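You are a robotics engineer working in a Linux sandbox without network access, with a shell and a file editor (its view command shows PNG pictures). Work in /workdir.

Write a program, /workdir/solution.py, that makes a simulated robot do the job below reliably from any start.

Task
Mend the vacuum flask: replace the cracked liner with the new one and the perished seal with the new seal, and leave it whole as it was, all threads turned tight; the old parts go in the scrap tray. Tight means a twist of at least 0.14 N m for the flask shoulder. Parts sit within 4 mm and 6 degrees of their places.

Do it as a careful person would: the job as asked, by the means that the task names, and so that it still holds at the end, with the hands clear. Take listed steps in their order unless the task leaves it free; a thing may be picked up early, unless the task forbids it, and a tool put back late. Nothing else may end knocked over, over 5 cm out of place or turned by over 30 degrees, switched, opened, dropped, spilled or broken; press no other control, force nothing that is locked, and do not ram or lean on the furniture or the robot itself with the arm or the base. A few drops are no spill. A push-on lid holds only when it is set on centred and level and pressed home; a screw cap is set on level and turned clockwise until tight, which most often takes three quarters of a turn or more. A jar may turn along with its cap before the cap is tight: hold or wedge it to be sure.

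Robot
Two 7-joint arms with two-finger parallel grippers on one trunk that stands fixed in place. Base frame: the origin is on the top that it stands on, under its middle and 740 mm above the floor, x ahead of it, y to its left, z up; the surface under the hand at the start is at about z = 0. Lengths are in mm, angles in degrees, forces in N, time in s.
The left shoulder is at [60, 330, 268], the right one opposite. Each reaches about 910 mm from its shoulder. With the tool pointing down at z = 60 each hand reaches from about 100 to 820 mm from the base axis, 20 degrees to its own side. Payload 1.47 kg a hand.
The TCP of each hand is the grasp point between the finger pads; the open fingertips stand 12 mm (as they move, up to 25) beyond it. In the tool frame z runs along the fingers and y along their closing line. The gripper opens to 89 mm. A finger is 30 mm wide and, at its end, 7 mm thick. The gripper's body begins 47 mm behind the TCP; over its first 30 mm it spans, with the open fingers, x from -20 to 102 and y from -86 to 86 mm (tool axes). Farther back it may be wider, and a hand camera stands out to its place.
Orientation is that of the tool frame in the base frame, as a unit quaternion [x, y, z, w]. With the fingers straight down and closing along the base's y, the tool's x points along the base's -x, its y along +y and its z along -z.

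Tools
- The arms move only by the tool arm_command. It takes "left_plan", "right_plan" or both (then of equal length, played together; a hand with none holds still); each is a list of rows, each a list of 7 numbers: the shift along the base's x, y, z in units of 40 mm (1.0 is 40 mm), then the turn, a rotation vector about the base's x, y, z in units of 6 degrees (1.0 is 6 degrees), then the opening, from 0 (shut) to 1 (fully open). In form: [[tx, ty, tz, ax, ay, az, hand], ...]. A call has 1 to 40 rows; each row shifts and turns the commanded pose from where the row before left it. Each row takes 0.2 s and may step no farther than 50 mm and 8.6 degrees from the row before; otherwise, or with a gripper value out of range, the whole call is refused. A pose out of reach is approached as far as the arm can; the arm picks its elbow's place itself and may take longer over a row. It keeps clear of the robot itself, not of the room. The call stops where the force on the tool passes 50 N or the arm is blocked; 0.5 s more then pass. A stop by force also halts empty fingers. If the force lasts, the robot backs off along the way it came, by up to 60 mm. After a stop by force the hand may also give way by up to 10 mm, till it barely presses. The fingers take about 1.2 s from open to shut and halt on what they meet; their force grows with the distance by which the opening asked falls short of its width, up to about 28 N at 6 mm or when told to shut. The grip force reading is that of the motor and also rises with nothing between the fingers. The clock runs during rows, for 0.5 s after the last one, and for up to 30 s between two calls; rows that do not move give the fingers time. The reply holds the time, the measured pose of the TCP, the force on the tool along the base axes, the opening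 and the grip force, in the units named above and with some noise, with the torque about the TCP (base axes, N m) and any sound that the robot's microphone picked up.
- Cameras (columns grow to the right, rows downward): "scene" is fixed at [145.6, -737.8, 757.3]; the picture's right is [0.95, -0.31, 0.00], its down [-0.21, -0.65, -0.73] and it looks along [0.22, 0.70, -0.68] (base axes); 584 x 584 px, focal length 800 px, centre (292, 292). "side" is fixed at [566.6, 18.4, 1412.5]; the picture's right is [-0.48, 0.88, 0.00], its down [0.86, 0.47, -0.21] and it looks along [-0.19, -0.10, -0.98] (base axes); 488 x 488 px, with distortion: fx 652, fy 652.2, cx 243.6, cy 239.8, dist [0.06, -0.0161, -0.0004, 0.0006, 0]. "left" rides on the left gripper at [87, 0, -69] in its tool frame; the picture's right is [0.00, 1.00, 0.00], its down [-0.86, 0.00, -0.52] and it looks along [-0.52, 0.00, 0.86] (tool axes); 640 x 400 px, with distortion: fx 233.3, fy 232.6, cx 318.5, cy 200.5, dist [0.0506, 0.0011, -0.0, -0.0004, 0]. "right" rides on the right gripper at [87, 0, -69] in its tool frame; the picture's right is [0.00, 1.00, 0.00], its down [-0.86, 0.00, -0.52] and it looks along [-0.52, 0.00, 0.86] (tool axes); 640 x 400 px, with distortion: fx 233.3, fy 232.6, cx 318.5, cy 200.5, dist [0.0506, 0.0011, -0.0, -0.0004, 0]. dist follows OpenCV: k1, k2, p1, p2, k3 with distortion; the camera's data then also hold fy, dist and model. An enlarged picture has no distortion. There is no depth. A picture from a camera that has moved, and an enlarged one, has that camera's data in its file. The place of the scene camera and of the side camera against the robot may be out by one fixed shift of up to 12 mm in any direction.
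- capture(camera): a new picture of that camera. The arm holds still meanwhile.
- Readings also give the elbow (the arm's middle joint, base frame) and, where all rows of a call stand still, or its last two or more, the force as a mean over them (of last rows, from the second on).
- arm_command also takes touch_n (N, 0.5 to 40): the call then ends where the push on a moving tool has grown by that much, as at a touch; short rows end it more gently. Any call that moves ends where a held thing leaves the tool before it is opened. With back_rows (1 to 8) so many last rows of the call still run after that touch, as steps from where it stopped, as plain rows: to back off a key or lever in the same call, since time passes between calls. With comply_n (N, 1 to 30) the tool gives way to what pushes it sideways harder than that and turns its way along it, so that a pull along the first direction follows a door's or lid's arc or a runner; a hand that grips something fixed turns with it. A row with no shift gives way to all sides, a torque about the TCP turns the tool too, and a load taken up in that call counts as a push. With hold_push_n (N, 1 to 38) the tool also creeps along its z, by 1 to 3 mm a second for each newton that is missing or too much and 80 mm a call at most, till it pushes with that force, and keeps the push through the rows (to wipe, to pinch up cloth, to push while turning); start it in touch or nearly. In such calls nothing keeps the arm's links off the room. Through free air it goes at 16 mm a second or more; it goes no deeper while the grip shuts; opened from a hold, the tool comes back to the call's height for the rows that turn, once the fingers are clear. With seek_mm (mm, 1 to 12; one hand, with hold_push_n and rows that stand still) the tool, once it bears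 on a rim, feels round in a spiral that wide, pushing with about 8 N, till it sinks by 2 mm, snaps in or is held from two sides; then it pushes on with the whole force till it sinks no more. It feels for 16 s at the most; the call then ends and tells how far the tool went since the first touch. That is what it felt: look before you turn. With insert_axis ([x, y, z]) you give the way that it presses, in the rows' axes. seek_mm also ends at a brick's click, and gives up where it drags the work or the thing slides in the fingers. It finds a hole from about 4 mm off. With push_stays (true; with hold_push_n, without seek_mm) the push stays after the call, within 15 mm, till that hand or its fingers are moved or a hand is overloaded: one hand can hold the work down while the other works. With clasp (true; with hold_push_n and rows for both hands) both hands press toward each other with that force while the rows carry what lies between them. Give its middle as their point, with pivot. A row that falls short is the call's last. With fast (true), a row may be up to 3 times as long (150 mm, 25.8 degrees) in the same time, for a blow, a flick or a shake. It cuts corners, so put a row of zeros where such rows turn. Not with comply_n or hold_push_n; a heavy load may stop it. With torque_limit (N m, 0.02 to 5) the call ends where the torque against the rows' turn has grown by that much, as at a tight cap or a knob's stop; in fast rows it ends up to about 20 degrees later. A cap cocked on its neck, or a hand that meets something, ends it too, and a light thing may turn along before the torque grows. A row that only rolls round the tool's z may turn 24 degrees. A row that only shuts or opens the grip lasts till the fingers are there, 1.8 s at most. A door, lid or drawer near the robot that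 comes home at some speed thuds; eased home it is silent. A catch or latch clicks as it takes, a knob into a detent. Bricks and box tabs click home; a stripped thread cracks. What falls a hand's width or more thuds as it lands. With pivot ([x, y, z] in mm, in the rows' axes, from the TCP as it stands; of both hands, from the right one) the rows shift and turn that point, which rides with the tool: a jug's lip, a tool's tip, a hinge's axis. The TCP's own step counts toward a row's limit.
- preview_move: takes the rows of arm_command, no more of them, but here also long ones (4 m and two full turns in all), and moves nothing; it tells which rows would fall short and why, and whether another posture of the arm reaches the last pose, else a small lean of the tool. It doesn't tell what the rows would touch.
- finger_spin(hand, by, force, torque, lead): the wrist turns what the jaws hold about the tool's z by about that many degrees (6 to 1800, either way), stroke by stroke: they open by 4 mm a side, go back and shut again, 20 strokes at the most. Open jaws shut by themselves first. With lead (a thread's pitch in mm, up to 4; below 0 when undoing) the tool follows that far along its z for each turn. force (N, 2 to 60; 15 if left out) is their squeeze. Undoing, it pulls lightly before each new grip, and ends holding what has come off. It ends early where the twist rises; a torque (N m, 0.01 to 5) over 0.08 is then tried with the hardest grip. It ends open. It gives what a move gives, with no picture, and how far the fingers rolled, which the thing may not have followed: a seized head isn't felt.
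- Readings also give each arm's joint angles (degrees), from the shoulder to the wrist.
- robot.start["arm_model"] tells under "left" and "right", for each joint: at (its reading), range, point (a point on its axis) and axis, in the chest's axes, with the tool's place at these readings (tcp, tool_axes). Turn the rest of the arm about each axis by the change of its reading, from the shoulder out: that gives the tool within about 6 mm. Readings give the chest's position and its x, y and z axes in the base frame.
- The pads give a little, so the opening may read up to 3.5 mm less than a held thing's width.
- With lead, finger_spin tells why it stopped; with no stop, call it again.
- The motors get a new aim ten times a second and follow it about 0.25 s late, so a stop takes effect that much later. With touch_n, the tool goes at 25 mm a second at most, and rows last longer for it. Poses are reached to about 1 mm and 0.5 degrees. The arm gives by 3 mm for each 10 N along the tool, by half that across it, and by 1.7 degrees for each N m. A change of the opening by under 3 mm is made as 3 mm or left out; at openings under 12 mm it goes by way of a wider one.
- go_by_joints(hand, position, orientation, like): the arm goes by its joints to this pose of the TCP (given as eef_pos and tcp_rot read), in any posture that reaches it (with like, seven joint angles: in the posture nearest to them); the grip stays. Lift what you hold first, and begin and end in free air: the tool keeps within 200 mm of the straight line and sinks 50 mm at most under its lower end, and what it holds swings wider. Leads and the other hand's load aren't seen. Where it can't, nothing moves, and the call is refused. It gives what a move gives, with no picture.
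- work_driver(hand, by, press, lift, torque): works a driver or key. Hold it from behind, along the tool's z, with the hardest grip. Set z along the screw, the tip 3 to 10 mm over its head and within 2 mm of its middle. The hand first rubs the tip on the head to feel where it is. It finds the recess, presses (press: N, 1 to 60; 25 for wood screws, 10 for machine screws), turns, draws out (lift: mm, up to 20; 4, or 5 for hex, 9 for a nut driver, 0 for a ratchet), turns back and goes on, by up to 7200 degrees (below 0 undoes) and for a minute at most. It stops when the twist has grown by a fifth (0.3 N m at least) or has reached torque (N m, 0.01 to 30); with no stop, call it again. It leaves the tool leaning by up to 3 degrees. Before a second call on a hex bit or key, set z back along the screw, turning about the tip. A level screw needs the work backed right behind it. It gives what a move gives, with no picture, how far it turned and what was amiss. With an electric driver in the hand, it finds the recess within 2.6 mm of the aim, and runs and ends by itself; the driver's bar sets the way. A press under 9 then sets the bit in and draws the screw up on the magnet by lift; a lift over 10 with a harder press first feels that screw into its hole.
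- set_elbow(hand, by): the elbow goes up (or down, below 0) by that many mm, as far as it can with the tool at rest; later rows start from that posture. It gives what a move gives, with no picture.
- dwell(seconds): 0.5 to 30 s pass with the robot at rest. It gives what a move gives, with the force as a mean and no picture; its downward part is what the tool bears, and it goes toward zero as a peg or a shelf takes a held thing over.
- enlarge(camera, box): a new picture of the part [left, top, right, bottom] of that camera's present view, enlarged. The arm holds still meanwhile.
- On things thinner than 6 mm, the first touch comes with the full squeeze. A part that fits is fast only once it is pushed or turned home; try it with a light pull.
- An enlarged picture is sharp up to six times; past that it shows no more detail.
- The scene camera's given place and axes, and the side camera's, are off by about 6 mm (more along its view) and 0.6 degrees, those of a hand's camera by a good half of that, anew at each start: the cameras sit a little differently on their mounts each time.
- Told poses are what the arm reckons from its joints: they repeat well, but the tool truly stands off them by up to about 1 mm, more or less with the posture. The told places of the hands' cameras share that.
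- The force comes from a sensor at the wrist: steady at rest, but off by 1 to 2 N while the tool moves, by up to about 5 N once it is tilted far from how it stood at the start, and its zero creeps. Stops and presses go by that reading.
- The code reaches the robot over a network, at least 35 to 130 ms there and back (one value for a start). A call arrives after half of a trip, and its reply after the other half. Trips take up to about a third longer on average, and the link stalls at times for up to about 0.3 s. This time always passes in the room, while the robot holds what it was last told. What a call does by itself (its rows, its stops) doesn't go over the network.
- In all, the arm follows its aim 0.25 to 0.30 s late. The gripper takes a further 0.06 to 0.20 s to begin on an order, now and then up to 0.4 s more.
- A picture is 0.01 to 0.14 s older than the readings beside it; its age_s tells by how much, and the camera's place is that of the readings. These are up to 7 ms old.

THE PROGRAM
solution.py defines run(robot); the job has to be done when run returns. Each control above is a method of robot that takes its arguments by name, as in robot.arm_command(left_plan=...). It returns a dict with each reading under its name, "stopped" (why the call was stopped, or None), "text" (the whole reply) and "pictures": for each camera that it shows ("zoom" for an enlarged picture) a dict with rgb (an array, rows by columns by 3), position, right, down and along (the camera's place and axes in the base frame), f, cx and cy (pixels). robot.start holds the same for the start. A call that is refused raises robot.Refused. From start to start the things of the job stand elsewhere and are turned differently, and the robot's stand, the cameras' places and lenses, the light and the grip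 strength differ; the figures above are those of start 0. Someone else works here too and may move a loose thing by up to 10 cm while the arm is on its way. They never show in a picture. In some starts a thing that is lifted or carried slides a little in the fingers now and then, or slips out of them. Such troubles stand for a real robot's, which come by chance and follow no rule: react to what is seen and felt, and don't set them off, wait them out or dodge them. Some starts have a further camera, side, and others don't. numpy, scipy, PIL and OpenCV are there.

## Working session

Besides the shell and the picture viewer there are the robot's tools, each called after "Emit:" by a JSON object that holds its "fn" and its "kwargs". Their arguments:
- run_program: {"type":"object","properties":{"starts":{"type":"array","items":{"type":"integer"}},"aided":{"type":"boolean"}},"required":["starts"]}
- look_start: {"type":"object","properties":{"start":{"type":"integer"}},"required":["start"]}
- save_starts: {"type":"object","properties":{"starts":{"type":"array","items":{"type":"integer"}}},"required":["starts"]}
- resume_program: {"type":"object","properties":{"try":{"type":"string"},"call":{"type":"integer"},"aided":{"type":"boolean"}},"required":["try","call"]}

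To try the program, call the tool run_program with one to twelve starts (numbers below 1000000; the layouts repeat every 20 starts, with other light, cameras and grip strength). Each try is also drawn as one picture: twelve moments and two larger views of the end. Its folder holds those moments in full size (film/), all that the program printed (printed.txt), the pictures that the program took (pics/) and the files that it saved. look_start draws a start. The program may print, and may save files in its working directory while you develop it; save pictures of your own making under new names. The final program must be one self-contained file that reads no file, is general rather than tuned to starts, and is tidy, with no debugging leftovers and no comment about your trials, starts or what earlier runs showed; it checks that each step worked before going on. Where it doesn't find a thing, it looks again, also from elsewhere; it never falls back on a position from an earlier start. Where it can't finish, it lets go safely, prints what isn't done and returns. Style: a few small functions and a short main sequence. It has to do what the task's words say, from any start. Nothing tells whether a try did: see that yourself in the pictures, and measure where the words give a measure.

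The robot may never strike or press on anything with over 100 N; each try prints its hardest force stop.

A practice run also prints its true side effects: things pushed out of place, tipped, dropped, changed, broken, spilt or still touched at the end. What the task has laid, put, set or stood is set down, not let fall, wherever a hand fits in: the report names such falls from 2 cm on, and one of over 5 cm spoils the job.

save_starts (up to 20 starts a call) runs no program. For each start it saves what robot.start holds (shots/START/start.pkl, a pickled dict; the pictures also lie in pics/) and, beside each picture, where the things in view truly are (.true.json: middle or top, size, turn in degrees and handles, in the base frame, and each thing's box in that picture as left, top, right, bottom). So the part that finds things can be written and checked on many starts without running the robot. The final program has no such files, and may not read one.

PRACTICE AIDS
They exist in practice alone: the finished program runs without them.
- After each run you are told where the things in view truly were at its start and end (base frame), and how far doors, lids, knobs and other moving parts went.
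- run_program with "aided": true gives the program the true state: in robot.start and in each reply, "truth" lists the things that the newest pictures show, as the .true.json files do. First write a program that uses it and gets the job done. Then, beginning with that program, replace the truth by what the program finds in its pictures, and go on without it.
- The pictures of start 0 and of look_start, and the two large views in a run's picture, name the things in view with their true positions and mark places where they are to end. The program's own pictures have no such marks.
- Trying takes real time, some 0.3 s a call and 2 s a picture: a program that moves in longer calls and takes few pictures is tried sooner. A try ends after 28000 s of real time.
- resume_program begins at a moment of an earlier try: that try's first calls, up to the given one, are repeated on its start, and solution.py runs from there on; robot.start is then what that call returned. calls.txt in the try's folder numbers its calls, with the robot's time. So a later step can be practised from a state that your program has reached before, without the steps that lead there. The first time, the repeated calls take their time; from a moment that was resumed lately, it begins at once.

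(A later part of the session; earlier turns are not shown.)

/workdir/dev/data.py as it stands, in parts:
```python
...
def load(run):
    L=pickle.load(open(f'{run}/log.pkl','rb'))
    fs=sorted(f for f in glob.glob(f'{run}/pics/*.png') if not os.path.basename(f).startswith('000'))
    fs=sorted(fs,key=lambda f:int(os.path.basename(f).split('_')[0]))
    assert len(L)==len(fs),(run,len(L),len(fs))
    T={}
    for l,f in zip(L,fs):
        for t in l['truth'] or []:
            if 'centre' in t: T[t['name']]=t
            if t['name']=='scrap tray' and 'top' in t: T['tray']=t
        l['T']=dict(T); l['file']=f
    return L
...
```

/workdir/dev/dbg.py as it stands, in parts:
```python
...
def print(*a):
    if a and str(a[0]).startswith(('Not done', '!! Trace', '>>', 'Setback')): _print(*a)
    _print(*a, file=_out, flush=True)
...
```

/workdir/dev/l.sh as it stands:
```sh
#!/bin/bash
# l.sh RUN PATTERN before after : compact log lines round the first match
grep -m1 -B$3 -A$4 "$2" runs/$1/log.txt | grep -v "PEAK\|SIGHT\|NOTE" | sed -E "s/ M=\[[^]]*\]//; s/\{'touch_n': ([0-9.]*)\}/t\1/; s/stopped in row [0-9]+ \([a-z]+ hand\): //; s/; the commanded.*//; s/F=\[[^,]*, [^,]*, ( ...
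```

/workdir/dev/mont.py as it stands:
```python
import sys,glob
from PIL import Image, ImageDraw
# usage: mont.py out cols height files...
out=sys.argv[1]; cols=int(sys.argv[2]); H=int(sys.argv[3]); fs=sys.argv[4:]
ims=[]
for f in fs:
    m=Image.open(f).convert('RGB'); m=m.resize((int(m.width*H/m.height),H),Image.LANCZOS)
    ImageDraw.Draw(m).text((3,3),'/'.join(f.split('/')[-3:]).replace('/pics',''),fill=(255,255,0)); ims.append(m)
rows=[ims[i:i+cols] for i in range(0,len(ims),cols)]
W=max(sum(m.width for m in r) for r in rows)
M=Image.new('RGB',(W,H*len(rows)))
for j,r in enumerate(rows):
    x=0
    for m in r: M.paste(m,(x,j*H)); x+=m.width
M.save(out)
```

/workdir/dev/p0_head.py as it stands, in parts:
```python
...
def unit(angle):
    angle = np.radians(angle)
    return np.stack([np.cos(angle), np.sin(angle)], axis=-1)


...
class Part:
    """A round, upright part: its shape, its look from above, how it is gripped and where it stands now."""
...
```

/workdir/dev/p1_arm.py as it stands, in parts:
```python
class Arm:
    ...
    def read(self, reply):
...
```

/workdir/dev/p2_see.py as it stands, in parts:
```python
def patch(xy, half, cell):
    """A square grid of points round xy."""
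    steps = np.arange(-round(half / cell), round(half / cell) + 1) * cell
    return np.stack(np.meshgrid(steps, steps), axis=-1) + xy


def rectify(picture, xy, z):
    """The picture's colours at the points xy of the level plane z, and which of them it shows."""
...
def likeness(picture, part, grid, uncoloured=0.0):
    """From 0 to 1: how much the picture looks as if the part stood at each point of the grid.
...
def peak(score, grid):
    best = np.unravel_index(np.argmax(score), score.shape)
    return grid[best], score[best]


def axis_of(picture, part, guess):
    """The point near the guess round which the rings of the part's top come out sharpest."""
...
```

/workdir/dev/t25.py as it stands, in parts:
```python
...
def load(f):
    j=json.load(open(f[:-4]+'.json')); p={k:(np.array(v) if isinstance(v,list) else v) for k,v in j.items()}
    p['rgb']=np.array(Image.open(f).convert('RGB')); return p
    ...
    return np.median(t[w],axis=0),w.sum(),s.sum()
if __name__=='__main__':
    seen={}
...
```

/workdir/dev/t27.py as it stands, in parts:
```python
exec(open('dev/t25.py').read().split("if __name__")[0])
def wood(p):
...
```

Emit:
{"fn": "run_program", "kwargs": {"starts": [112,113,114,115,116,117,118,119,120,121,122,123]}}

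```text
start 112: the program ran to its end; ended at 921 s after 459 calls; force stops 0; side effects: none; picture: runs/072_start112/film.png
truly, at the start (base frame, mm): flask body middle [349.0, -80.0, 68.0], turned -110.0 degrees; new liner middle [530.0, -273.0, 96.0], turned -89.0 degrees; new seal middle [374.0, -228.0, 6.0], turned 31.0 degrees; flask cover middle [357.0, -56.0, 207.0], turned -110.0 degrees; flask shoulder middle [357.0, -56.0, 166.0], turned -110.0 degrees; scrap tray top [383.0, 250.0, 4.0], turned 90.0 degrees; scrap tray middle [383.0, 250.0, 18.0], turned -90.0 degrees; flask leaflet middle [642.0, 239.0, 133.0], turned -84.0 degrees
truly, at the end (base frame, mm): flask body middle [364.0, -77.0, 68.0], turned -89.0 degrees; new liner middle [364.0, -51.0, 103.0], turned -155.0 degrees; new seal middle [364.0, -51.0, 192.0], turned 27.0 degrees; pouring ring middle [364.0, -51.0, 211.0], turned 53.0 degrees; cork stopper middle [364.0, -51.0, 207.0], turned 58.0 degrees; flask cover middle [364.0, -51.0, 207.0], turned -6.0 degrees; flask shoulder middle [364.0, -51.0, 166.0], turned 52.0 degrees; cracked liner middle [345.0, 254.0, 97.0], turned -93.0 degrees; perished seal middle [435.0, 259.0, 10.0], turned -105.0 degrees; scrap tray top [383.0, 250.0, 4.0], turned 90.0 degrees
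Setback: the new seal does not sit level.

start 113: the program ran to its end; ended at 857 s after 438 calls; force stops 0; side effects: none; picture: runs/072_start113/film.png
truly, at the start (base frame, mm): flask body middle [260.0, -56.0, 68.0], turned -109.0 degrees; new liner middle [516.0, -141.0, 96.0], turned -79.0 degrees; new seal middle [334.0, 80.0, 6.0], turned -58.0 degrees; flask cover middle [268.0, -32.0, 207.0], turned -109.0 degrees; flask shoulder middle [268.0, -32.0, 166.0], turned -109.0 degrees; scrap tray top [383.0, 300.0, 4.0], turned 90.0 degrees; liner carton middle [516.0, -141.0, 25.0], turned -79.0 degrees
truly, at the end (base frame, mm): flask body middle [262.0, -53.0, 68.0], turned -107.0 degrees; new liner middle [269.0, -30.0, 103.0], turned 37.0 degrees; new seal middle [269.0, -30.0, 192.0], turned 66.0 degrees; pouring ring middle [270.0, -29.0, 211.0], turned 16.0 degrees; cork stopper middle [269.0, -29.0, 207.0], turned 28.0 degrees; flask cover middle [269.0, -29.0, 207.0], turned 53.0 degrees; flask shoulder middle [269.0, -29.0, 166.0], turned 16.0 degrees; cracked liner middle [345.0, 306.0, 97.0], turned -97.0 degrees; perished seal middle [433.0, 301.0, 10.0], turned -99.0 degrees; scrap tray top [383.0, 300.0, 4.0], turned 90.0 degrees
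Setback: the new seal is not in the hand.

start 114: the program ran to its end; ended at 915 s after 484 calls; force stops 0; side effects: none; picture: runs/072_start114/film.png
truly, at the start (base frame, mm): flask body middle [395.0, -136.0, 68.0], turned -39.0 degrees; new liner middle [391.0, -330.0, 96.0], turned -80.0 degrees; new seal middle [233.0, -150.0, 6.0], turned -101.0 degrees; flask cover middle [375.0, -120.0, 207.0], turned -39.0 degrees; flask shoulder middle [375.0, -120.0, 166.0], turned -39.0 degrees; scrap tray top [333.0, 200.0, 4.0], turned 90.0 degrees; flask leaflet middle [560.0, 206.0, 133.0], turned -90.0 degrees; liner carton middle [391.0, -330.0, 25.0], turned -80.0 degrees
truly, at the end (base frame, mm): flask body middle [398.0, -130.0, 68.0], turned -30.0 degrees; new liner middle [375.0, -119.0, 103.0], turned -157.0 degrees; new seal middle [376.0, -118.0, 192.0], turned 97.0 degrees; pouring ring middle [376.0, -118.0, 211.0], turned 102.0 degrees; cork stopper middle [375.0, -118.0, 207.0], turned 101.0 degrees; flask cover middle [376.0, -118.0, 207.0], turned 153.0 degrees; flask shoulder middle [376.0, -118.0, 166.0], turned 102.0 degrees; cracked liner middle [292.0, 205.0, 97.0], turned -24.0 degrees; perished seal middle [385.0, 200.0, 10.0], turned -113.0 degrees; scrap tray top [333.0, 200.0, 4.0], turned 90.0 degrees; liner carton middle [391.0, -330.0, 25.0], turned -80.0 degrees
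Setback: the new seal does not sit level.

start 115: the program ran to its end; ended at 771 s after 361 calls; force stops 0; side effects: none; picture: runs/072_start115/film.png
truly, at the start (base frame, mm): flask body middle [273.0, -32.0, 68.0], turned -65.0 degrees; new liner middle [420.0, -300.0, 96.0], turned -127.0 degrees; new seal middle [315.0, -181.0, 6.0], turned -11.0 degrees; flask cover middle [262.0, -9.0, 207.0], turned -65.0 degrees; flask shoulder middle [262.0, -9.0, 166.0], turned -65.0 degrees; scrap tray top [383.0, 250.0, 4.0], turned 90.0 degrees; scrap tray middle [383.0, 250.0, 18.0], turned -90.0 degrees; liner carton middle [420.0, -300.0, 25.0], turned -127.0 degrees
truly, at the end (base frame, mm): flask body middle [280.0, -28.0, 68.0], turned -54.0 degrees; new liner middle [267.0, -8.0, 103.0], turned 30.0 degrees; new seal middle [266.0, -8.0, 192.0], turned 0.0 degrees; pouring ring middle [266.0, -7.0, 211.0], turned -8.0 degrees; cork stopper middle [267.0, -8.0, 207.0], turned 13.0 degrees; flask cover middle [266.0, -8.0, 207.0], turned 154.0 degrees; flask shoulder middle [266.0, -8.0, 166.0], turned -8.0 degrees; cracked liner middle [345.0, 255.0, 97.0], turned -51.0 degrees; perished seal middle [434.0, 256.0, 10.0], turned -45.0 degrees; scrap tray top [383.0, 250.0, 4.0], turned 90.0 degrees

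start 116: the program ran to its end; ended at 739 s after 362 calls; force stops 0; side effects: none; picture: runs/072_start116/film.png
truly, at the start (base frame, mm): flask body middle [303.0, -57.0, 68.0], turned -105.0 degrees; new liner middle [546.0, -155.0, 96.0], turned -89.0 degrees; new seal middle [408.0, -263.0, 6.0], turned -164.0 degrees; flask cover middle [309.0, -33.0, 207.0], turned -105.0 degrees; flask shoulder middle [309.0, -33.0, 166.0], turned -105.0 degrees; scrap tray top [383.0, 250.0, 4.0], turned 90.0 degrees; liner carton middle [546.0, -155.0, 25.0], turned -89.0 degrees; scrap tray middle [383.0, 250.0, 18.0], turned -90.0 degrees
truly, at the end (base frame, mm): flask body middle [316.0, -49.0, 68.0], turned -89.0 degrees; new liner middle [314.0, -25.0, 103.0], turned -157.0 degrees; new seal middle [315.0, -24.0, 192.0], turned 122.0 degrees; pouring ring middle [315.0, -24.0, 211.0], turned 53.0 degrees; cork stopper middle [314.0, -24.0, 207.0], turned 65.0 degrees; flask cover middle [315.0, -24.0, 207.0], turned -143.0 degrees; flask shoulder middle [315.0, -24.0, 166.0], turned 53.0 degrees; cracked liner middle [343.0, 255.0, 97.0], turned -88.0 degrees; perished seal middle [435.0, 254.0, 10.0], turned -90.0 degrees; scrap tray top [383.0, 250.0, 4.0], turned 90.0 degrees

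start 117: the program ran to its end; ended at 769 s after 373 calls; force stops 0; side effects: none; picture: runs/072_start117/film.png
truly, at the start (base frame, mm): flask body middle [274.0, 14.0, 68.0], turned -154.0 degrees; new liner middle [439.0, -234.0, 96.0], turned -73.0 degrees; new seal middle [230.0, -160.0, 6.0], turned 77.0 degrees; flask cover middle [297.0, 25.0, 207.0], turned -154.0 degrees; flask shoulder middle [297.0, 25.0, 166.0], turned -154.0 degrees; scrap tray top [333.0, 250.0, 4.0], turned 90.0 degrees; scrap tray middle [333.0, 250.0, 18.0], turned -90.0 degrees; flask leaflet middle [574.0, 108.0, 133.0], turned -92.0 degrees
truly, at the end (base frame, mm): flask body middle [278.0, 18.0, 68.0], turned -143.0 degrees; new liner middle [297.0, 34.0, 103.0], turned 69.0 degrees; new seal middle [298.0, 34.0, 192.0], turned 101.0 degrees; pouring ring middle [298.0, 33.0, 211.0], turned -1.0 degrees; flask cover middle [298.0, 33.0, 207.0], turned 152.0 degrees; flask shoulder middle [298.0, 33.0, 166.0], turned -1.0 degrees; cracked liner middle [296.0, 256.0, 97.0], turned -135.0 degrees; perished seal middle [380.0, 250.0, 10.0], turned -145.0 degrees; scrap tray top [333.0, 250.0, 4.0], turned 90.0 degrees

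start 118: the program ran to its end; ended at 757 s after 366 calls; force stops 0; side effects: none; picture: runs/072_start118/film.png
truly, at the start (base frame, mm): flask body middle [360.0, -105.0, 68.0], turned -89.0 degrees; new liner middle [510.0, -203.0, 96.0], turned -65.0 degrees; new seal middle [415.0, -320.0, 6.0], turned -124.0 degrees; flask cover middle [359.0, -79.0, 207.0], turned -89.0 degrees; flask shoulder middle [359.0, -79.0, 166.0], turned -89.0 degrees; scrap tray top [383.0, 250.0, 4.0], turned 90.0 degrees; flask leaflet middle [644.0, 113.0, 133.0], turned -99.0 degrees; scrap tray middle [383.0, 250.0, 18.0], turned -90.0 degrees
truly, at the end (base frame, mm): flask body middle [373.0, -102.0, 68.0], turned -73.0 degrees; new liner middle [366.0, -79.0, 103.0], turned -150.0 degrees; new seal middle [366.0, -79.0, 192.0], turned -38.0 degrees; pouring ring middle [366.0, -78.0, 211.0], turned 77.0 degrees; cork stopper middle [366.0, -79.0, 207.0], turned 90.0 degrees; flask cover middle [365.0, -78.0, 207.0], turned 104.0 degrees; flask shoulder middle [365.0, -78.0, 166.0], turned 77.0 degrees; cracked liner middle [346.0, 254.0, 97.0], turned -68.0 degrees; perished seal middle [435.0, 255.0, 10.0], turned -65.0 degrees; scrap tray top [383.0, 250.0, 4.0], turned 90.0 degrees; liner carton middle [510.0, -203.0, 25.0], turned -65.0 degrees

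start 119: the program ran to its end; ended at 778 s after 389 calls; force stops 0; side effects: none; picture: runs/072_start119/film.png
truly, at the start (base frame, mm): flask body middle [374.0, -107.0, 68.0], turned -85.0 degrees; new liner middle [275.0, -258.0, 96.0], turned -90.0 degrees; new seal middle [256.0, 4.0, 6.0], turned -4.0 degrees; flask cover middle [372.0, -82.0, 207.0], turned -85.0 degrees; flask shoulder middle [372.0, -82.0, 166.0], turned -85.0 degrees; scrap tray top [283.0, 250.0, 4.0], turned 90.0 degrees; flask leaflet middle [530.0, 234.0, 133.0], turned -92.0 degrees
truly, at the end (base frame, mm): flask body middle [377.0, -99.0, 68.0], turned -80.0 degrees; new liner middle [372.0, -74.0, 103.0], turned 175.0 degrees; new seal middle [372.0, -74.0, 192.0], turned -158.0 degrees; flask cover middle [373.0, -75.0, 207.0], turned 28.0 degrees; flask shoulder middle [373.0, -74.0, 166.0], turned 28.0 degrees; cracked liner middle [246.0, 257.0, 97.0], turned -65.0 degrees; perished seal middle [334.0, 255.0, 10.0], turned -75.0 degrees; scrap tray top [283.0, 250.0, 4.0], turned 90.0 degrees; liner carton middle [275.0, -258.0, 25.0], turned -90.0 degrees

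start 120: the program ran to its end; ended at 861 s after 418 calls; force stops 0; side effects: none; picture: runs/072_start120/film.png
truly, at the start (base frame, mm): flask body middle [357.0, -155.0, 68.0], turned -68.0 degrees; new liner middle [419.0, -347.0, 96.0], turned -122.0 degrees; new seal middle [169.0, -246.0, 6.0], turned 30.0 degrees; flask cover middle [348.0, -131.0, 207.0], turned -68.0 degrees; flask shoulder middle [348.0, -131.0, 166.0], turned -68.0 degrees; scrap tray top [383.0, 150.0, 4.0], turned 90.0 degrees; flask leaflet middle [637.0, 68.0, 133.0], turned -84.0 degrees; scrap tray middle [383.0, 150.0, 18.0], turned -90.0 degrees
truly, at the end (base frame, mm): flask body middle [373.0, -143.0, 68.0], turned -48.0 degrees; new liner middle [356.0, -123.0, 103.0], turned 167.0 degrees; new seal middle [356.0, -124.0, 192.0], turned 135.0 degrees; flask cover middle [357.0, -124.0, 207.0], turned 67.0 degrees; flask shoulder middle [356.0, -124.0, 166.0], turned -77.0 degrees; cracked liner middle [345.0, 155.0, 97.0], turned -47.0 degrees; perished seal middle [436.0, 155.0, 10.0], turned 75.0 degrees; scrap tray top [383.0, 150.0, 4.0], turned 90.0 degrees; liner carton middle [419.0, -347.0, 25.0], turned -122.0 degrees
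Setback: the flask cover has been moved.

start 121: the program ran to its end; ended at 763 s after 373 calls; force stops 0; side effects: none; picture: runs/072_start121/film.png
truly, at the start (base frame, mm): flask body middle [233.0, -90.0, 68.0], turned -86.0 degrees; new liner middle [427.0, -298.0, 96.0], turned -123.0 degrees; new seal middle [451.0, -11.0, 6.0], turned 118.0 degrees; flask cover middle [231.0, -64.0, 207.0], turned -86.0 degrees; flask shoulder middle [231.0, -64.0, 166.0], turned -86.0 degrees; scrap tray top [383.0, 250.0, 4.0], turned 90.0 degrees; scrap tray middle [383.0, 250.0, 18.0], turned -90.0 degrees; liner carton middle [427.0, -298.0, 25.0], turned -123.0 degrees; flask leaflet middle [642.0, 250.0, 133.0], turned -98.0 degrees
truly, at the end (base frame, mm): flask body middle [233.0, -84.0, 68.0], turned -81.0 degrees; new liner middle [228.0, -58.0, 103.0], turned 27.0 degrees; new seal middle [228.0, -59.0, 192.0], turned 92.0 degrees; pouring ring middle [229.0, -59.0, 211.0], turned 84.0 degrees; cork stopper middle [228.0, -59.0, 207.0], turned 87.0 degrees; flask cover middle [229.0, -58.0, 207.0], turned 57.0 degrees; flask shoulder middle [229.0, -59.0, 166.0], turned 84.0 degrees; cracked liner middle [344.0, 255.0, 97.0], turned -71.0 degrees; perished seal middle [434.0, 257.0, 10.0], turned -71.0 degrees; scrap tray top [383.0, 250.0, 4.0], turned 90.0 degrees

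start 122: the program ran to its end; ended at 1123 s after 565 calls; force stops 0; side effects: none; picture: runs/072_start122/film.png
truly, at the start (base frame, mm): flask body middle [181.0, 50.0, 68.0], turned -130.0 degrees; new liner middle [327.0, -299.0, 96.0], turned -99.0 degrees; new seal middle [323.0, 84.0, 6.0], turned 155.0 degrees; flask cover middle [198.0, 70.0, 207.0], turned -130.0 degrees; flask shoulder middle [198.0, 70.0, 166.0], turned -130.0 degrees; scrap tray top [283.0, 250.0, 4.0], turned 90.0 degrees; flask leaflet middle [518.0, 139.0, 133.0], turned -91.0 degrees; scrap tray middle [283.0, 250.0, 18.0], turned -90.0 degrees
truly, at the end (base frame, mm): flask body middle [186.0, 54.0, 68.0], turned -127.0 degrees; new liner middle [201.0, 75.0, 103.0], turned -117.0 degrees; new seal middle [201.0, 75.0, 192.0], turned -20.0 degrees; pouring ring middle [202.0, 75.0, 211.0], turned -139.0 degrees; cork stopper middle [201.0, 74.0, 207.0], turned -136.0 degrees; flask cover middle [201.0, 74.0, 207.0], turned 138.0 degrees; flask shoulder middle [201.0, 74.0, 166.0], turned -139.0 degrees; cracked liner middle [245.0, 256.0, 97.0], turned -118.0 degrees; perished seal middle [336.0, 256.0, 10.0], turned 172.0 degrees; scrap tray top [283.0, 250.0, 4.0], turned 90.0 degrees
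Setback: the new seal does not sit level.

start 123: the program ran to its end; ended at 821 s after 409 calls; force stops 0; side effects: none; picture: runs/072_start123/film.png
truly, at the start (base frame, mm): flask body middle [324.0, -156.0, 68.0], turned -90.0 degrees; new liner middle [389.0, -311.0, 96.0], turned -119.0 degrees; new seal middle [534.0, -229.0, 6.0], turned 177.0 degrees; flask cover middle [324.0, -131.0, 207.0], turned -90.0 degrees; flask shoulder middle [324.0, -131.0, 166.0], turned -90.0 degrees; scrap tray top [383.0, 150.0, 4.0], turned 90.0 degrees; scrap tray middle [383.0, 150.0, 18.0], turned -90.0 degrees; flask leaflet middle [630.0, 101.0, 133.0], turned -94.0 degrees
truly, at the end (base frame, mm): flask body middle [332.0, -148.0, 68.0], turned -85.0 degrees; new liner middle [329.0, -123.0, 103.0], turned 12.0 degrees; new seal middle [329.0, -123.0, 192.0], turned 132.0 degrees; flask cover middle [329.0, -123.0, 207.0], turned 64.0 degrees; flask shoulder middle [329.0, -123.0, 166.0], turned 75.0 degrees; cracked liner middle [348.0, 156.0, 97.0], turned -65.0 degrees; scrap tray top [383.0, 150.0, 4.0], turned 90.0 degrees; liner carton middle [389.0, -311.0, 25.0], turned -119.0 degrees
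Setback: the right hand was held up on its way (stopped in row 5 (right hand): the held thing left the tool; the commanded pose is now the measured one).
```

```bash
cd /workdir; ls runs/072_start123/pics | grep right.png | tr '\n' ' '; python3 - <<'EOF'
import glob
fs=sorted(glob.glob('/workdir/runs/069_start69/pics/*_zoom.png')); print([f[-12:-9] for f in fs])
EOF
P=runs/072_start123/pics; python3 dev/mont.py /tmp/m.png 3 280 $(ls $P/*_right.png | sed -n '11,16p')
```

```text
000_right.png 005_right.png 008_right.png 010_right.png 013_right.png 106_right.png 111_right.png 149_right.png 151_right.png 159_right.png 161_right.png 184_right.png 189_right.png 214_right.png 216_right.png 232_right.png 294_right.png 301_right.png 353_right.png 429_right.png ['018', '021', '041', '046', '049', '095', '106', '109', '112', '133', '135', '166', '179', '181', '198', '209', '212', '222', '224', '234', '239', '242', '247', '249', '256', '258', '261', '263', '304', '307', '315', '317', '328', '331', '341', '344', '346', '353', '355', '369', '372', '378', '380', '386', '388', '391', '394', '412', '414', '420', '422', '428', '430', '433', '436', '455', '457', '462', '464', '470', '473', '476', '479', '495', '498', '504', '506', '512', '514', '517', '520', '537', '539', '544', '546', '552', '554', '557', '561', '579', '581', '586', '588', '595', '597', '600', '603', '620', '623', '628', '630', '636', '638', '641', '644']
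```

View /tmp/m.png

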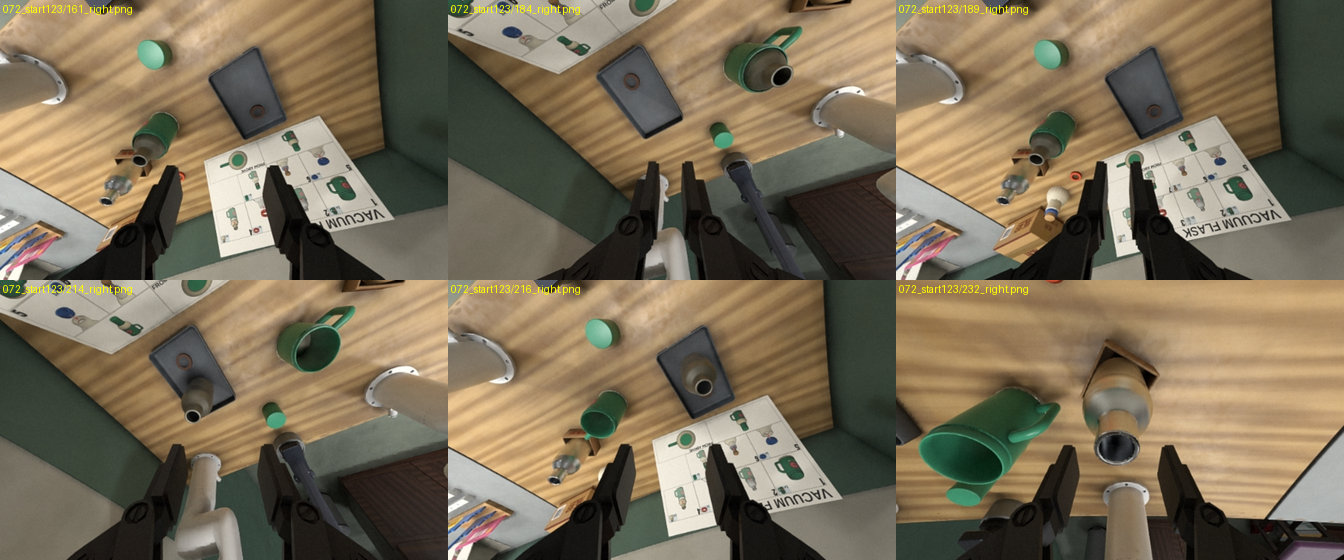

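```bash
cd /workdir && P=runs/069_start69/pics; python3 dev/mont.py /tmp/m.png 3 330 $P/261_zoom.png $P/263_zoom.png $P/353_zoom.png $P/355_zoom.png $P/391_zoom.png $P/394_zoom.png; grep -l "seal.*tilt 180" runs/0[5-7]*/log.txt
```

```text
runs/050_start4/log.txt
runs/052_start10/log.txt
runs/052_start2/log.txt
runs/053_start2/log.txt
runs/058_start22/log.txt
runs/061_start3/log.txt
runs/065_start20/log.txt
runs/065_start25/log.txt
runs/065_start30/log.txt
runs/068_start12/log.txt
runs/068_start15/log.txt
runs/068_start5/log.txt
runs/068_start6/log.txt
runs/068_start7/log.txt
runs/068_start9/log.txt
runs/069_start69/log.txt
runs/071_start79/log.txt
```

View /tmp/m.png

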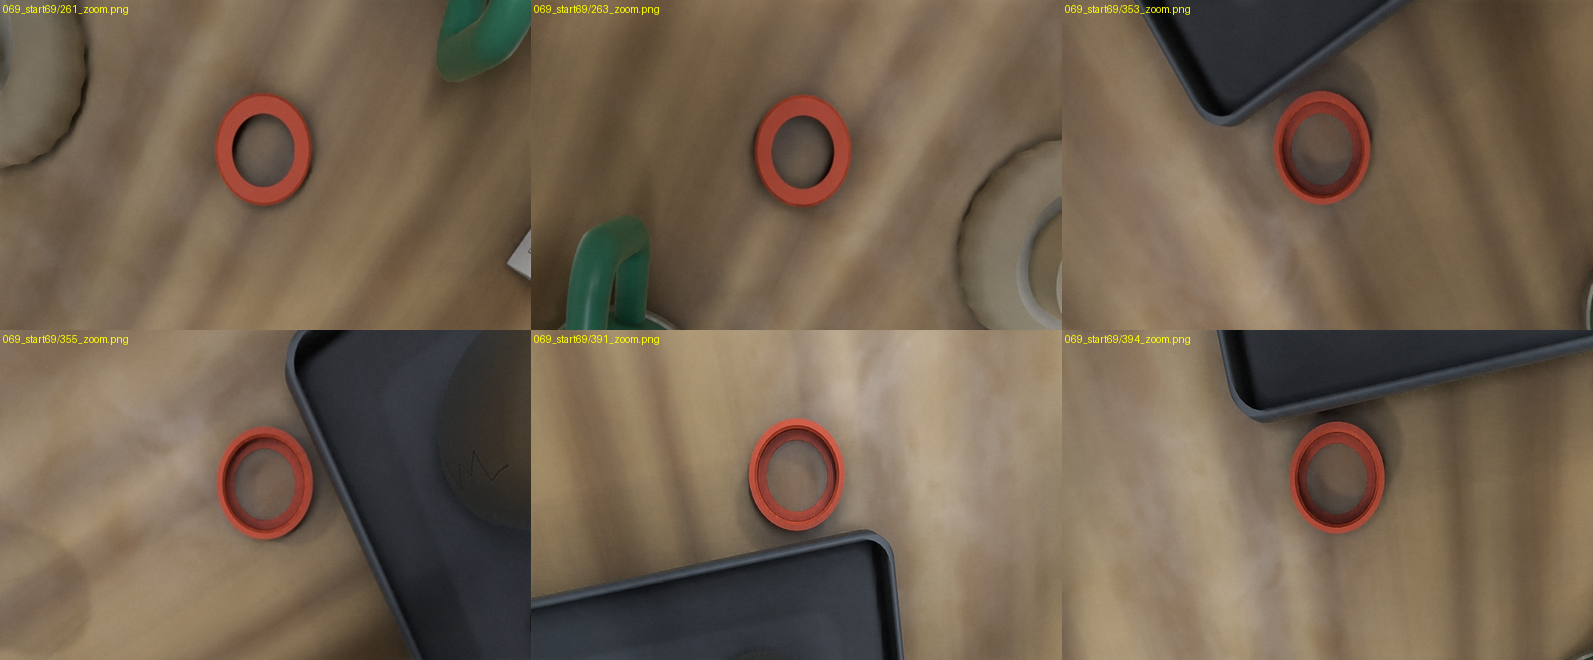

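```bash
cd /workdir && W=150 dev/l.sh 071_start79 "seal.*tilt 180" 34 2; grep -c "seal.*tilt 180" runs/071_start79/log.txt; echo; W=150 dev/l.sh 071_start79 "fingers met something" 10 1;  echo; W=150 dev/l.sh 071_start102 "fingers met something" 10 1
```

```text
431 r 23  p=[325.6,3.9,300.5] h=-60 F0.4 w=60.4 g=0.0 j=[26,-11,24,116,4,75,108]
432 r enlarge locate:new seal
LOCATED new seal [370.64,-76.46] err [-0.4  0.5] cam [-3.74,2.39,-0.16,0.31]
GAP new seal 62 0.0 -94 401
433 r 21  p=[370.1,-75.6,300.7] h=100 F0.3 w=65.6 g=0.0 j=[36,-15,3,121,1,74,-61]
434 r 4  p=[370.1,-76.1,227.8] h=100 F0.3 w=65.6 g=0.1 j=[36,-13,3,131,1,62,-61]
435 r 9 t3.0 p=[370.4,-75.8,188.7] h=100 F0.4 w=65.6 g=0.0 j=[36,-10,3,135,1,55,-61]
436 r 3  p=[370.4,-75.8,188.6] h=100 F0.28 w=42.0 g=1.4 j=[36,-10,3,135,1,55,-61]
437 r 6  p=[370.0,-76.0,197.0] h=100 F0.22 w=42.0 g=0.5 j=[36,-11,3,134,1,57,-61]
PULL 42.0 197.0 42.0 0.5 -0.2
438 r 3  p=[370.0,-76.0,197.0] h=100 F0.21 w=42.0 g=0.3 j=[36,-11,3,134,1,57,-61]
439 r 6  p=[369.8,-76.1,205.2] h=100 F0.15 w=42.0 g=0.2 j=[36,-12,3,133,1,58,-61]
PULL 42.0 205.2 42.0 0.2 -0.2
440 r 3  p=[369.8,-76.1,205.2] h=100 F0.1 w=42.0 g=0.6 j=[36,-12,3,133,1,58,-61]
441 r 6  p=[370.1,-76.5,214.2] h=100 F0.26 w=42.0 g=0.7 j=[36,-12,3,132,1,60,-61]
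PULL 42.0 214.2 42.0 0.7 -0.1
442 r 3  p=[370.3,-76.3,214.4] h=100 F0.41 w=37.2 g=15.7 j=[36,-12,3,132,1,60,-61]
443 r 6  p=[370.3,-76.2,215.9] h=100 F0.5 w=46.0 g=1.5 j=[36,-12,3,132,1,60,-61] STOP the held thing left the tool
444 r 6  p=[369.7,-76.3,222.9] h=100 F0.5 w=38.0 g=0.0 j=[36,-13,3,131,1,61,-61]
PULL 38 222.9 38.0 0.0 0.1
445 r 3  p=[369.4,-76.1,224.2] h=100 F2.28 w=13.2 g=28.1 j=[36,-13,3,131,1,62,-62]
446 r 6  p=[369.7,-76.5,230.6] h=100 F-0.05 w=12.4 g=27.8 j=[36,-13,3,130,1,63,-62]
PULL 0 230.6 12.4 27.8 -0.5
447 r 3  p=[370.3,-76.8,230.5] h=100 F0.23 w=64.4 g=0.0 j=[36,-13,3,130,1,63,-62]
448 r 5  p=[369.8,-76.1,300.4] h=100 F0.2 w=64.4 g=0.1 j=[36,-15,3,121,1,74,-61]
449 r 4  p=[414.4,-157.3,299.5] h=120 F0.3 w=64.4 g=0.1 j=[33,-16,-6,122,-2,74,-92]
450 r enlarge locate:new seal
T flask body [397.0,-96.0,68.0] yaw -65.0 tilt 0 [0.0,135.0]
T new liner [386.0,-74.0,103.0] yaw -170.0 tilt 0 [10.0,195.0]
T new seal [319.0,-48.0,6.0] yaw 92.0 tilt 180 [0.0,12.0]
451 r 6  p=[331.4,-29.9,430.4] h=130 F0.4 w=64.4 g=0.0 j=[41,-11,6,95,1,96,-83]
10

LOCATED new seal [318.5,-47.85] err [-0.5  0.1] cam [-3.74,2.4,-0.16,0.34]
463 r 10  p=[340.1,-200.7,299.9] h=25 F0.3 w=64.4 g=0.0 j=[33,-34,-6,135,-4,78,4]
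464 r 6  p=[339.8,-199.9,299.8] h=25 F0.41 w=64.4 g=0.1 j=[34,-13,-8,117,-1,100,1]
GAP new seal -54 24 -38 383
465 r 2  p=[339.8,-199.9,299.8] h=25 F0.2 w=64.4 g=0.0 j=[34,-13,-8,117,-1,100,1]
466 r 8  p=[316.5,-46.0,300.5] h=-30 F0.2 w=64.4 g=0.1 j=[33,-12,1,118,22,85,60]
467 r 5  p=[315.8,-46.7,199.6] h=-30 F0.2 w=64.4 g=0.1 j=[33,-8,2,131,24,69,54]
468 r capture straddle:new seal
THERE new seal 0.37 0.15
469 r 36 t3.0 p=[316.0,-46.3,135.7] h=-30 F0.4 w=64.4 g=0.1 j=[33,-2,3,136,26,59,50] STOP the force on the tool changed by as much as was asked
Setback: the fingers met something at the new seal.
470 r 1  p=[316.1,-46.2,135.9] h=-30 F0.35 w=64.4 g=0.0 j=[33,-2,3,136,26,59,50]

796 r enlarge locate:new seal
LOCATED new seal [450.16,-499.03] err [ 1.2 -0. ] cam [-0.54,-2.21,-0.18,-0.06]
GAP new seal 10 0 65 425
797 r 27  p=[449.6,-498.0,300.2] h=-130 F0.2 w=66.4 g=0.0 j=[-44,-11,19,116,4,74,104]
798 r 9  p=[449.3,-498.8,64.4] h=-130 F0.6 w=66.4 g=0.1 j=[-42,8,18,138,-5,34,110]
799 r capture straddle:new seal
THERE new seal 1.0 0.81
800 r 10 t3.0 p=[449.6,-499.1,64.5] h=-130 F0.4 w=66.4 g=0.1 j=[-42,8,18,138,-5,34,110] STOP the force on the tool changed by as much as was asked
Setback: the fingers met something at the new seal.
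801 r 1  p=[449.6,-499.1,64.4] h=-130 F0.43 w=66.4 g=0.0 j=[-42,8,18,138,-5,34,110]
```

```bash
cd /workdir; cat > dev/t29.py <<'EOF'
exec(open('dev/t25.py').read().split("if __name__")[0])
import pickle
out={}
for d in sorted(glob.glob('runs/05[0238]_*')+glob.glob('runs/06[15-9]_*')+glob.glob('runs/071_*')):
    try: L=pickle.load(open(d+'/log.pkl','rb'))
    except Exception: continue
    fs=sorted(glob.glob(d+'/pics/*_zoom.png'),key=lambda f:int(f.split('/')[-1].split('_')[0])); Z=[e for e in L if e['kind']=='enlarge']
    if len(fs)!=len(Z): continue
    for f,e in zip(fs,Z):
        if e['tag']!='locate:new seal': continue
        t=[t for t in e['truth'] or [] if t['name']=='new seal']
        if not t or 5<t[0]['tilt']<175: continue
        t=t[0]; p=load(f); seated=t['centre'][2]>100
        part=Part('new seal',12,22,(14,22),('red',15,21),186,soft=True,xy=np.array(t['centre'][:2]),foot=186 if seated else 0)
        grid=patch(part.xy,47,0.6); xy,s=peak(likeness(p,part,grid),grid)
        if s<.2: out.setdefault(('unseen',t['tilt']>90,seated),[]).append(s); continue
        xy=axis_of(p,part,xy)
        inner,outer=np.median(rectify(p,xy+np.array([16.5,20])[:,None,None]*unit(np.arange(0,360,6.)),part.top)[0][...,0],axis=1)
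        out.setdefault((t['tilt']>90,seated),[]).append(inner/outer)
for k,v in out.items(): print(k,len(v),np.percentile(v,[0,1,10,50,90,99,100]))
EOF
time python3 dev/t29.py
```

```text
(False, False) 676 [0.97 0.98 0.99 1.   1.01 1.02 1.05]
(False, True) 738 [0.8  0.98 0.99 1.   1.01 1.08 1.19]
('unseen', True, False) 12 [0.   0.   0.   0.   0.   0.15 0.17]
(True, False) 100 [0.47 0.52 0.56 0.62 0.69 0.73 0.75]
(True, True) 40 [0.61 0.62 0.64 0.81 0.86 0.86 0.86]
('unseen', False, False) 3 [0.   0.   0.   0.   0.01 0.01 0.01]
real	2m6.353s
user	2m1.304s
sys	0m0.976s
```

```bash
cd /workdir && ls && ls dev | head -80 && cmp solution.py dev/final_v2.py && echo same && wc -l solution.py dev/p*.py && ls runs | tail -20
```

```text
dev
pics
runs
shots
solution.py
start0
v
b.sh
data.py
dbg.py
e1.py
e10.py
e11.py
e12.py
e14.py
e15.py
e16.py
e17.py
e18.py
e19.py
e2.py
e20.py
e21.py
e22.py
e3.py
e4.py
e5.py
e6.py
e7.py
e8.py
e9.py
elib.py
end.py
f.sh
final_v1.py
final_v2.py
k.sh
kin.py
l.sh
lay.py
lib0.py
mont.py
p0_head.py
p1_arm.py
p2_see.py
p3_052.py
p3_058.py
p3_job.py
p3_old.py
seal_tab.py
show.sh
slides.py
sub.py
t1.py
t10.py
t11.py
t12.py
t13.py
t14.py
t15.py
t16.py
t17.py
t18.py
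t19.py
t2.py
t20.py
t21.py
t22.py
t23.py
t24.py
t25.py
t26.py
t27.py
t28.py
t29.py
t3.py
t4.py
t5.py
t6.py
t7.py
t8.py
t9.py
x.sh
same
  1040 solution.py
   104 dev/p0_head.py
   160 dev/p1_arm.py
   194 dev/p2_see.py
   537 dev/p3_052.py
   564 dev/p3_058.py
   591 dev/p3_job.py
   521 dev/p3_old.py
  3711 total
071_start52
071_start56
071_start57
071_start60
071_start66
071_start69
071_start74
071_start79
072_start112
072_start113
072_start114
072_start115
072_start116
072_start117
072_start118
072_start119
072_start120
072_start121
072_start122
072_start123
```

```bash
cd /workdir && cat dev/p0_head.py dev/p1_arm.py
```

```text
"""Mend the vacuum flask: new liner, new seal, old parts into the scrap tray.

Every part is round and stands upright. Wide pictures from a hand's camera find it, and two looks
straight down on it measure its axis. Lengths are in mm, angles in degrees, forces in N, twists in N m.
"""
from collections import namedtuple
from contextlib import suppress
from dataclasses import dataclass, replace

import cv2
import numpy as np
from scipy import ndimage
from scipy.optimize import brute, least_squares
from scipy.signal import fftconvolve
from scipy.spatial.transform import Rotation

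OPEN = 88.8             # the gripper's full opening
TIP = 24.5              # how far nearly shut fingers reach beyond the TCP
MAX_ROLL = 130.0        # how far the hand may turn from facing away from its shoulder
CLEAR_Z = 300.0         # empty fingers pass over everything on the table at this height
HOME_Z = 430.0          # the arms change their posture and take wide pictures at this height
HAND_OUTLINE = np.array([(102, 20), (102, -20), (70, 0), (0, 86), (0, -86), (25, 60), (25, -60),
                         (-25, 60), (-25, -60), (-55, 0)])
FINGER_CORNERS = np.array([(12, 1), (12, -1), (-12, 1), (-12, -1)])
TRAY = (115.0, 75.0)    # half its length and half its width
LIP = 195.0             # height of the lip of a liner that stands in the flask
PITCH = 3.0             # of the shoulder's thread
THREAD = 730.0          # the turn from where it takes to where it is tight
TIGHT = 0.24            # the twist to which the shoulder is screwed
COCKED = 0.7            # a seal whose hole is seen so far off its middle is tilted by about 9 degrees
STEEP = 1.7             # and at this, it has slipped off the lip on one side
SPRING = 0.35           # how far ahead a squeezed seal ends up as it springs round
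TRIES = 8               # for each step
WOOD = np.array([152.0, 114.5, 78.0])   # the table's colour in a balanced picture
CELL = 5.0
GRID = np.stack(np.meshgrid(np.arange(-100, 800, CELL), np.arange(-750, 650, CELL)), axis=-1)

Sighting = namedtuple("Sighting", "xy sway cant")
Stance = namedtuple("Stance", "gap xy roll")


class Setback(Exception):
    """Something did not go as it should; the step has to begin again."""


def wrap(angle):
    return (angle + 180.0) % 360.0 - 180.0


def unit(angle):
    angle = np.radians(angle)
    return np.stack([np.cos(angle), np.sin(angle)], axis=-1)


def angle_of(vector):
    return np.degrees(np.arctan2(vector[1], vector[0]))


def frame(heading):
    """The directions ahead and to the left, as rows."""
    return unit([heading, heading + 90.0])


def distance(a, b):
    return np.linalg.norm(np.subtract(a, b), axis=-1)


def fingers_down(heading, lean=0.0):
    """Tool orientation with the fingers down; the camera sticks out, and the wrist leans, toward heading."""
    return Rotation.from_euler("xyz", [180.0, lean, heading], degrees=True)


@dataclass(eq=False)
class Part:
    """A round, upright part: its shape, its look from above, how it is gripped and where it stands now."""
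    name: str
    height: float
    radius: float
    rings: tuple            # radii of the round edges of its top
    tint: tuple             # a colour, and the radii between which it shows
    seat: float             # height of its underside in the flask
    width: float = 0.0      # where the fingers take it
    squeezed: float = 0.0   # that width in a shut grip
    hang: float = 0.0       # of its underside below the TCP
    soft: bool = False      # a rubber ring
    xy: np.ndarray = None
    foot: float = 0.0       # height of its underside now
    cant: tuple = (0, 0)    # how far a ring's hole is seen off its middle, toward its low side

    @property
    def top(self):
        return self.foot + self.height

    @property
    def seated(self):
        return self.foot == self.seat

    @property
    def cocked(self):
        return np.hypot(*self.cant) > COCKED

    @property
    def steep(self):
        return np.hypot(*self.cant) > STEEP
class Arm:
    """One arm with its fingers down. Roll is the hand's heading against its line from the shoulder."""

    def __init__(self, robot, side):
        self.robot, self.side = robot, side
        self.base = np.array(robot.start["arm_model"][side]["point"][0][:2])
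        self.home = self.base + [280.0, -130.0 * np.sign(self.base[1])]
        self.opening, self.lean = OPEN, 0.0
        self.read(robot.start)
        self.resync()
        self.camera = Camera(robot, side, self.pos, self.rot)

    def read(self, reply):
        def get(name):
            return reply[f"{self.side}_{name}"]
        self.pos = np.array(get("eef_pos"), float)
        self.rot = Rotation.from_quat(get("tcp_rot"))
        self.push = reply.get(f"{self.side}_mean force", get("force"))[2]
        self.twist = get("moment")[2]
        self.width, self.squeeze, self.joints = get("width"), get("grip_force"), get("joint angles")

    def bearing(self, xy):
        return angle_of(xy[:2] - self.base)

    @property
    def heading(self):
        return self.bearing(self.aim) + self.roll

    def resync(self):
        """Takes the measured pose for the commanded one, as the robot does after a stop."""
        heading = angle_of(self.rot.apply([1, 0, 0]))
        self.aim, self.roll = self.pos.copy(), wrap(heading - self.bearing(self.pos))
        self.righting = (fingers_down(heading, self.lean) * self.rot.inv()).as_rotvec(degrees=True)

    def reach(self, xy, z):
        """How far within its reach the hand is there: not cramped, not stretched, not at the other arm."""
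        nearest, farthest = (76.0 + np.sqrt(max(span**2 - (z - 21.0) ** 2, 75.0**2)) for span in (150.0, 630.0))
        out = distance(xy, self.base)
        return min(out - nearest, farthest - out, distance(xy, self.base * [1, -1]) - 200)

    def row(self, shift=(0, 0, 0), turn=(0, 0, 0)):
        return [*np.divide(shift, 40.0), *np.divide(turn, 6.0), min(self.opening / OPEN, 1.0)]

    def play(self, rows, **options):
        """Runs the rows; returns why they were stopped, or None."""
        for first in range(0, len(rows), 40):
            reply = self.robot.arm_command(**{f"{self.side}_plan": rows[first:first + 40]}, **options)
            self.read(reply)
            if reply["stopped"]:
                return reply["stopped"]
        return None

    def grip(self, opening):
        """Opens or shuts the fingers and waits till they are at rest."""
        self.opening = opening
        for _ in range(4):
            before = self.width
            self.play([self.row()] * 3)
            if abs(self.width - before) < 1.0 or self.squeeze > 15 or abs(self.width - opening) < 1.0:
                return

    def go(self, xy=None, z=None, roll=None, step=40.0):
        """A straight move through free air; the heading stays unless a roll is given."""
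        goal = np.r_[self.aim[:2] if xy is None else xy, self.aim[2] if z is None else z]
        swept = self.bearing(goal) - self.bearing(self.aim)
        roll = self.roll - swept if roll is None else roll
        shift, turn = goal - (self.aim + self.pos) / 2, roll + swept - self.roll
        count = int(max(np.linalg.norm(shift) / step, abs(turn) / (8.4 if shift.any() else 23.0))) + 1
        tilts = int(np.ceil(np.linalg.norm(self.righting) / 6))
        rows = [self.row(turn=self.righting / tilts) for _ in range(tilts)]
        stopped = self.play(rows + [self.row(shift / count, (0, 0, turn / count))] * count + [self.row()])
        if not stopped and distance(self.pos, goal) > 2.0:
            stopped = self.play([self.row()] * 4)
        self.aim, self.roll, self.righting = goal, roll, np.zeros(3)
        if stopped or distance(self.pos, goal) > 5.0:
            self.resync()
            raise Setback(f"the {self.side} hand was held up on its way ({stopped})")

    def lean_by(self, lean):
        self.lean = lean
        self.resync()
        self.go()

    def centre(self, xy):
        """Makes small corrections till the joints' friction lets the hand come to rest right at xy."""
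        for _ in range(10):
            off = xy - self.pos[:2]
            if np.linalg.norm(off) < 0.35:
                return
            self.play([self.row((*(0.7 * off), 0))] + [self.row()] * 2)
            self.aim[:2] += 0.7 * off

    def lower(self, z, touch=3.0, step=5.0):
        """Goes straight down to z; returns True if it touched something on the way."""
        count = int(abs(z - self.aim[2]) / step) + 1
        rows = [self.row((0, 0, (z - self.aim[2]) / count))] * count
        stopped = self.play(rows + [self.row()], touch_n=touch)
        self.aim[2] = self.pos[2] if stopped else z
        return bool(stopped)

    def lift(self, by, step=10.0):
        """Goes straight up, also past a stop for a slipping load, and rests for a steady force reading."""
        z = self.aim[2] + by
        for _ in range(3):
            count = int(abs(z - self.aim[2]) / step) + 1
            if not self.play([self.row((0, 0, (z - self.aim[2]) / count))] * count + [self.row()] * 3):
                self.aim[2] = z
                return
            self.resync()

    def turn_pressing(self, by, push, step=20.0, **options):
        """Turns (counter-clockwise from above) while pressing down; returns why it stopped."""
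        count = int(abs(by) / step) + 1
        rows = [self.row()] * (push // 3) + [self.row(turn=(0, 0, by / count))] * count
        stopped = self.play(rows, hold_push_n=push, **options)
        self.roll += by
        if stopped:
            self.resync()
        return stopped

    def feel_in(self):
        """Feels round, pressing lightly, till what the hand holds gets past an edge."""
        self.play([self.row()] * 3, hold_push_n=8, seek_mm=3)
        self.resync()

    def ease(self):
        """Stops pressing down."""
        self.play([self.row()] * 8, hold_push_n=1)
        self.aim[2] = self.pos[2]

    def shoulder_turn(self, xy):
        """How far inward the arm points at xy, and the share of that for its first joint.
        The left arm stands by a wall, so its elbow is kept from swinging out."""
        return (self.bearing(xy),) * 2 if self.side == "right" else (-self.bearing(xy), min(-self.bearing(xy), 10.0))

    def swing(self, position, roll, lean, share=1.0):
        """Goes by the joints to a pose in free air, and by that share toward the posture with the elbow up."""
        inward, first = self.shoulder_turn(position)
        orientation = fingers_down(self.bearing(position) + roll, lean).as_quat()
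        elbow_up = np.array([first, -20, inward - first, 110, 0, 90, roll * np.sign(self.base[1])])
        like = self.joints + share * (elbow_up - self.joints)
        self.read(self.robot.go_by_joints(
            hand=self.side, position=position.tolist(), orientation=orientation.tolist(), like=like.tolist()))
        self.aim, self.roll, self.righting = position.copy(), roll, np.zeros(3)

    def square_up(self):
        """Straight moves let the elbow stray sideways, where it could meet something.
        It comes back in stages, as a big swing would make the hand dip."""
        strayed = abs(self.joints[0] - self.shoulder_turn(self.aim)[1])
        if strayed > (35 if self.side == "right" else 20):
            with suppress(self.robot.Refused):
                for stages in range(int(strayed / 20) + 1, 0, -1):
                    self.swing(self.aim, self.roll, self.lean, 1 / stages)

    def swing_home(self):
        self.swing(np.r_[self.home, HOME_Z], 0.0, 0.0)

    def park(self):
        """Stands the arm up over its own foot, out of the other arm's way."""
        self.swing(np.r_[self.base + [360.0, 0.0], 740.0], 0.0, -40.0)
```

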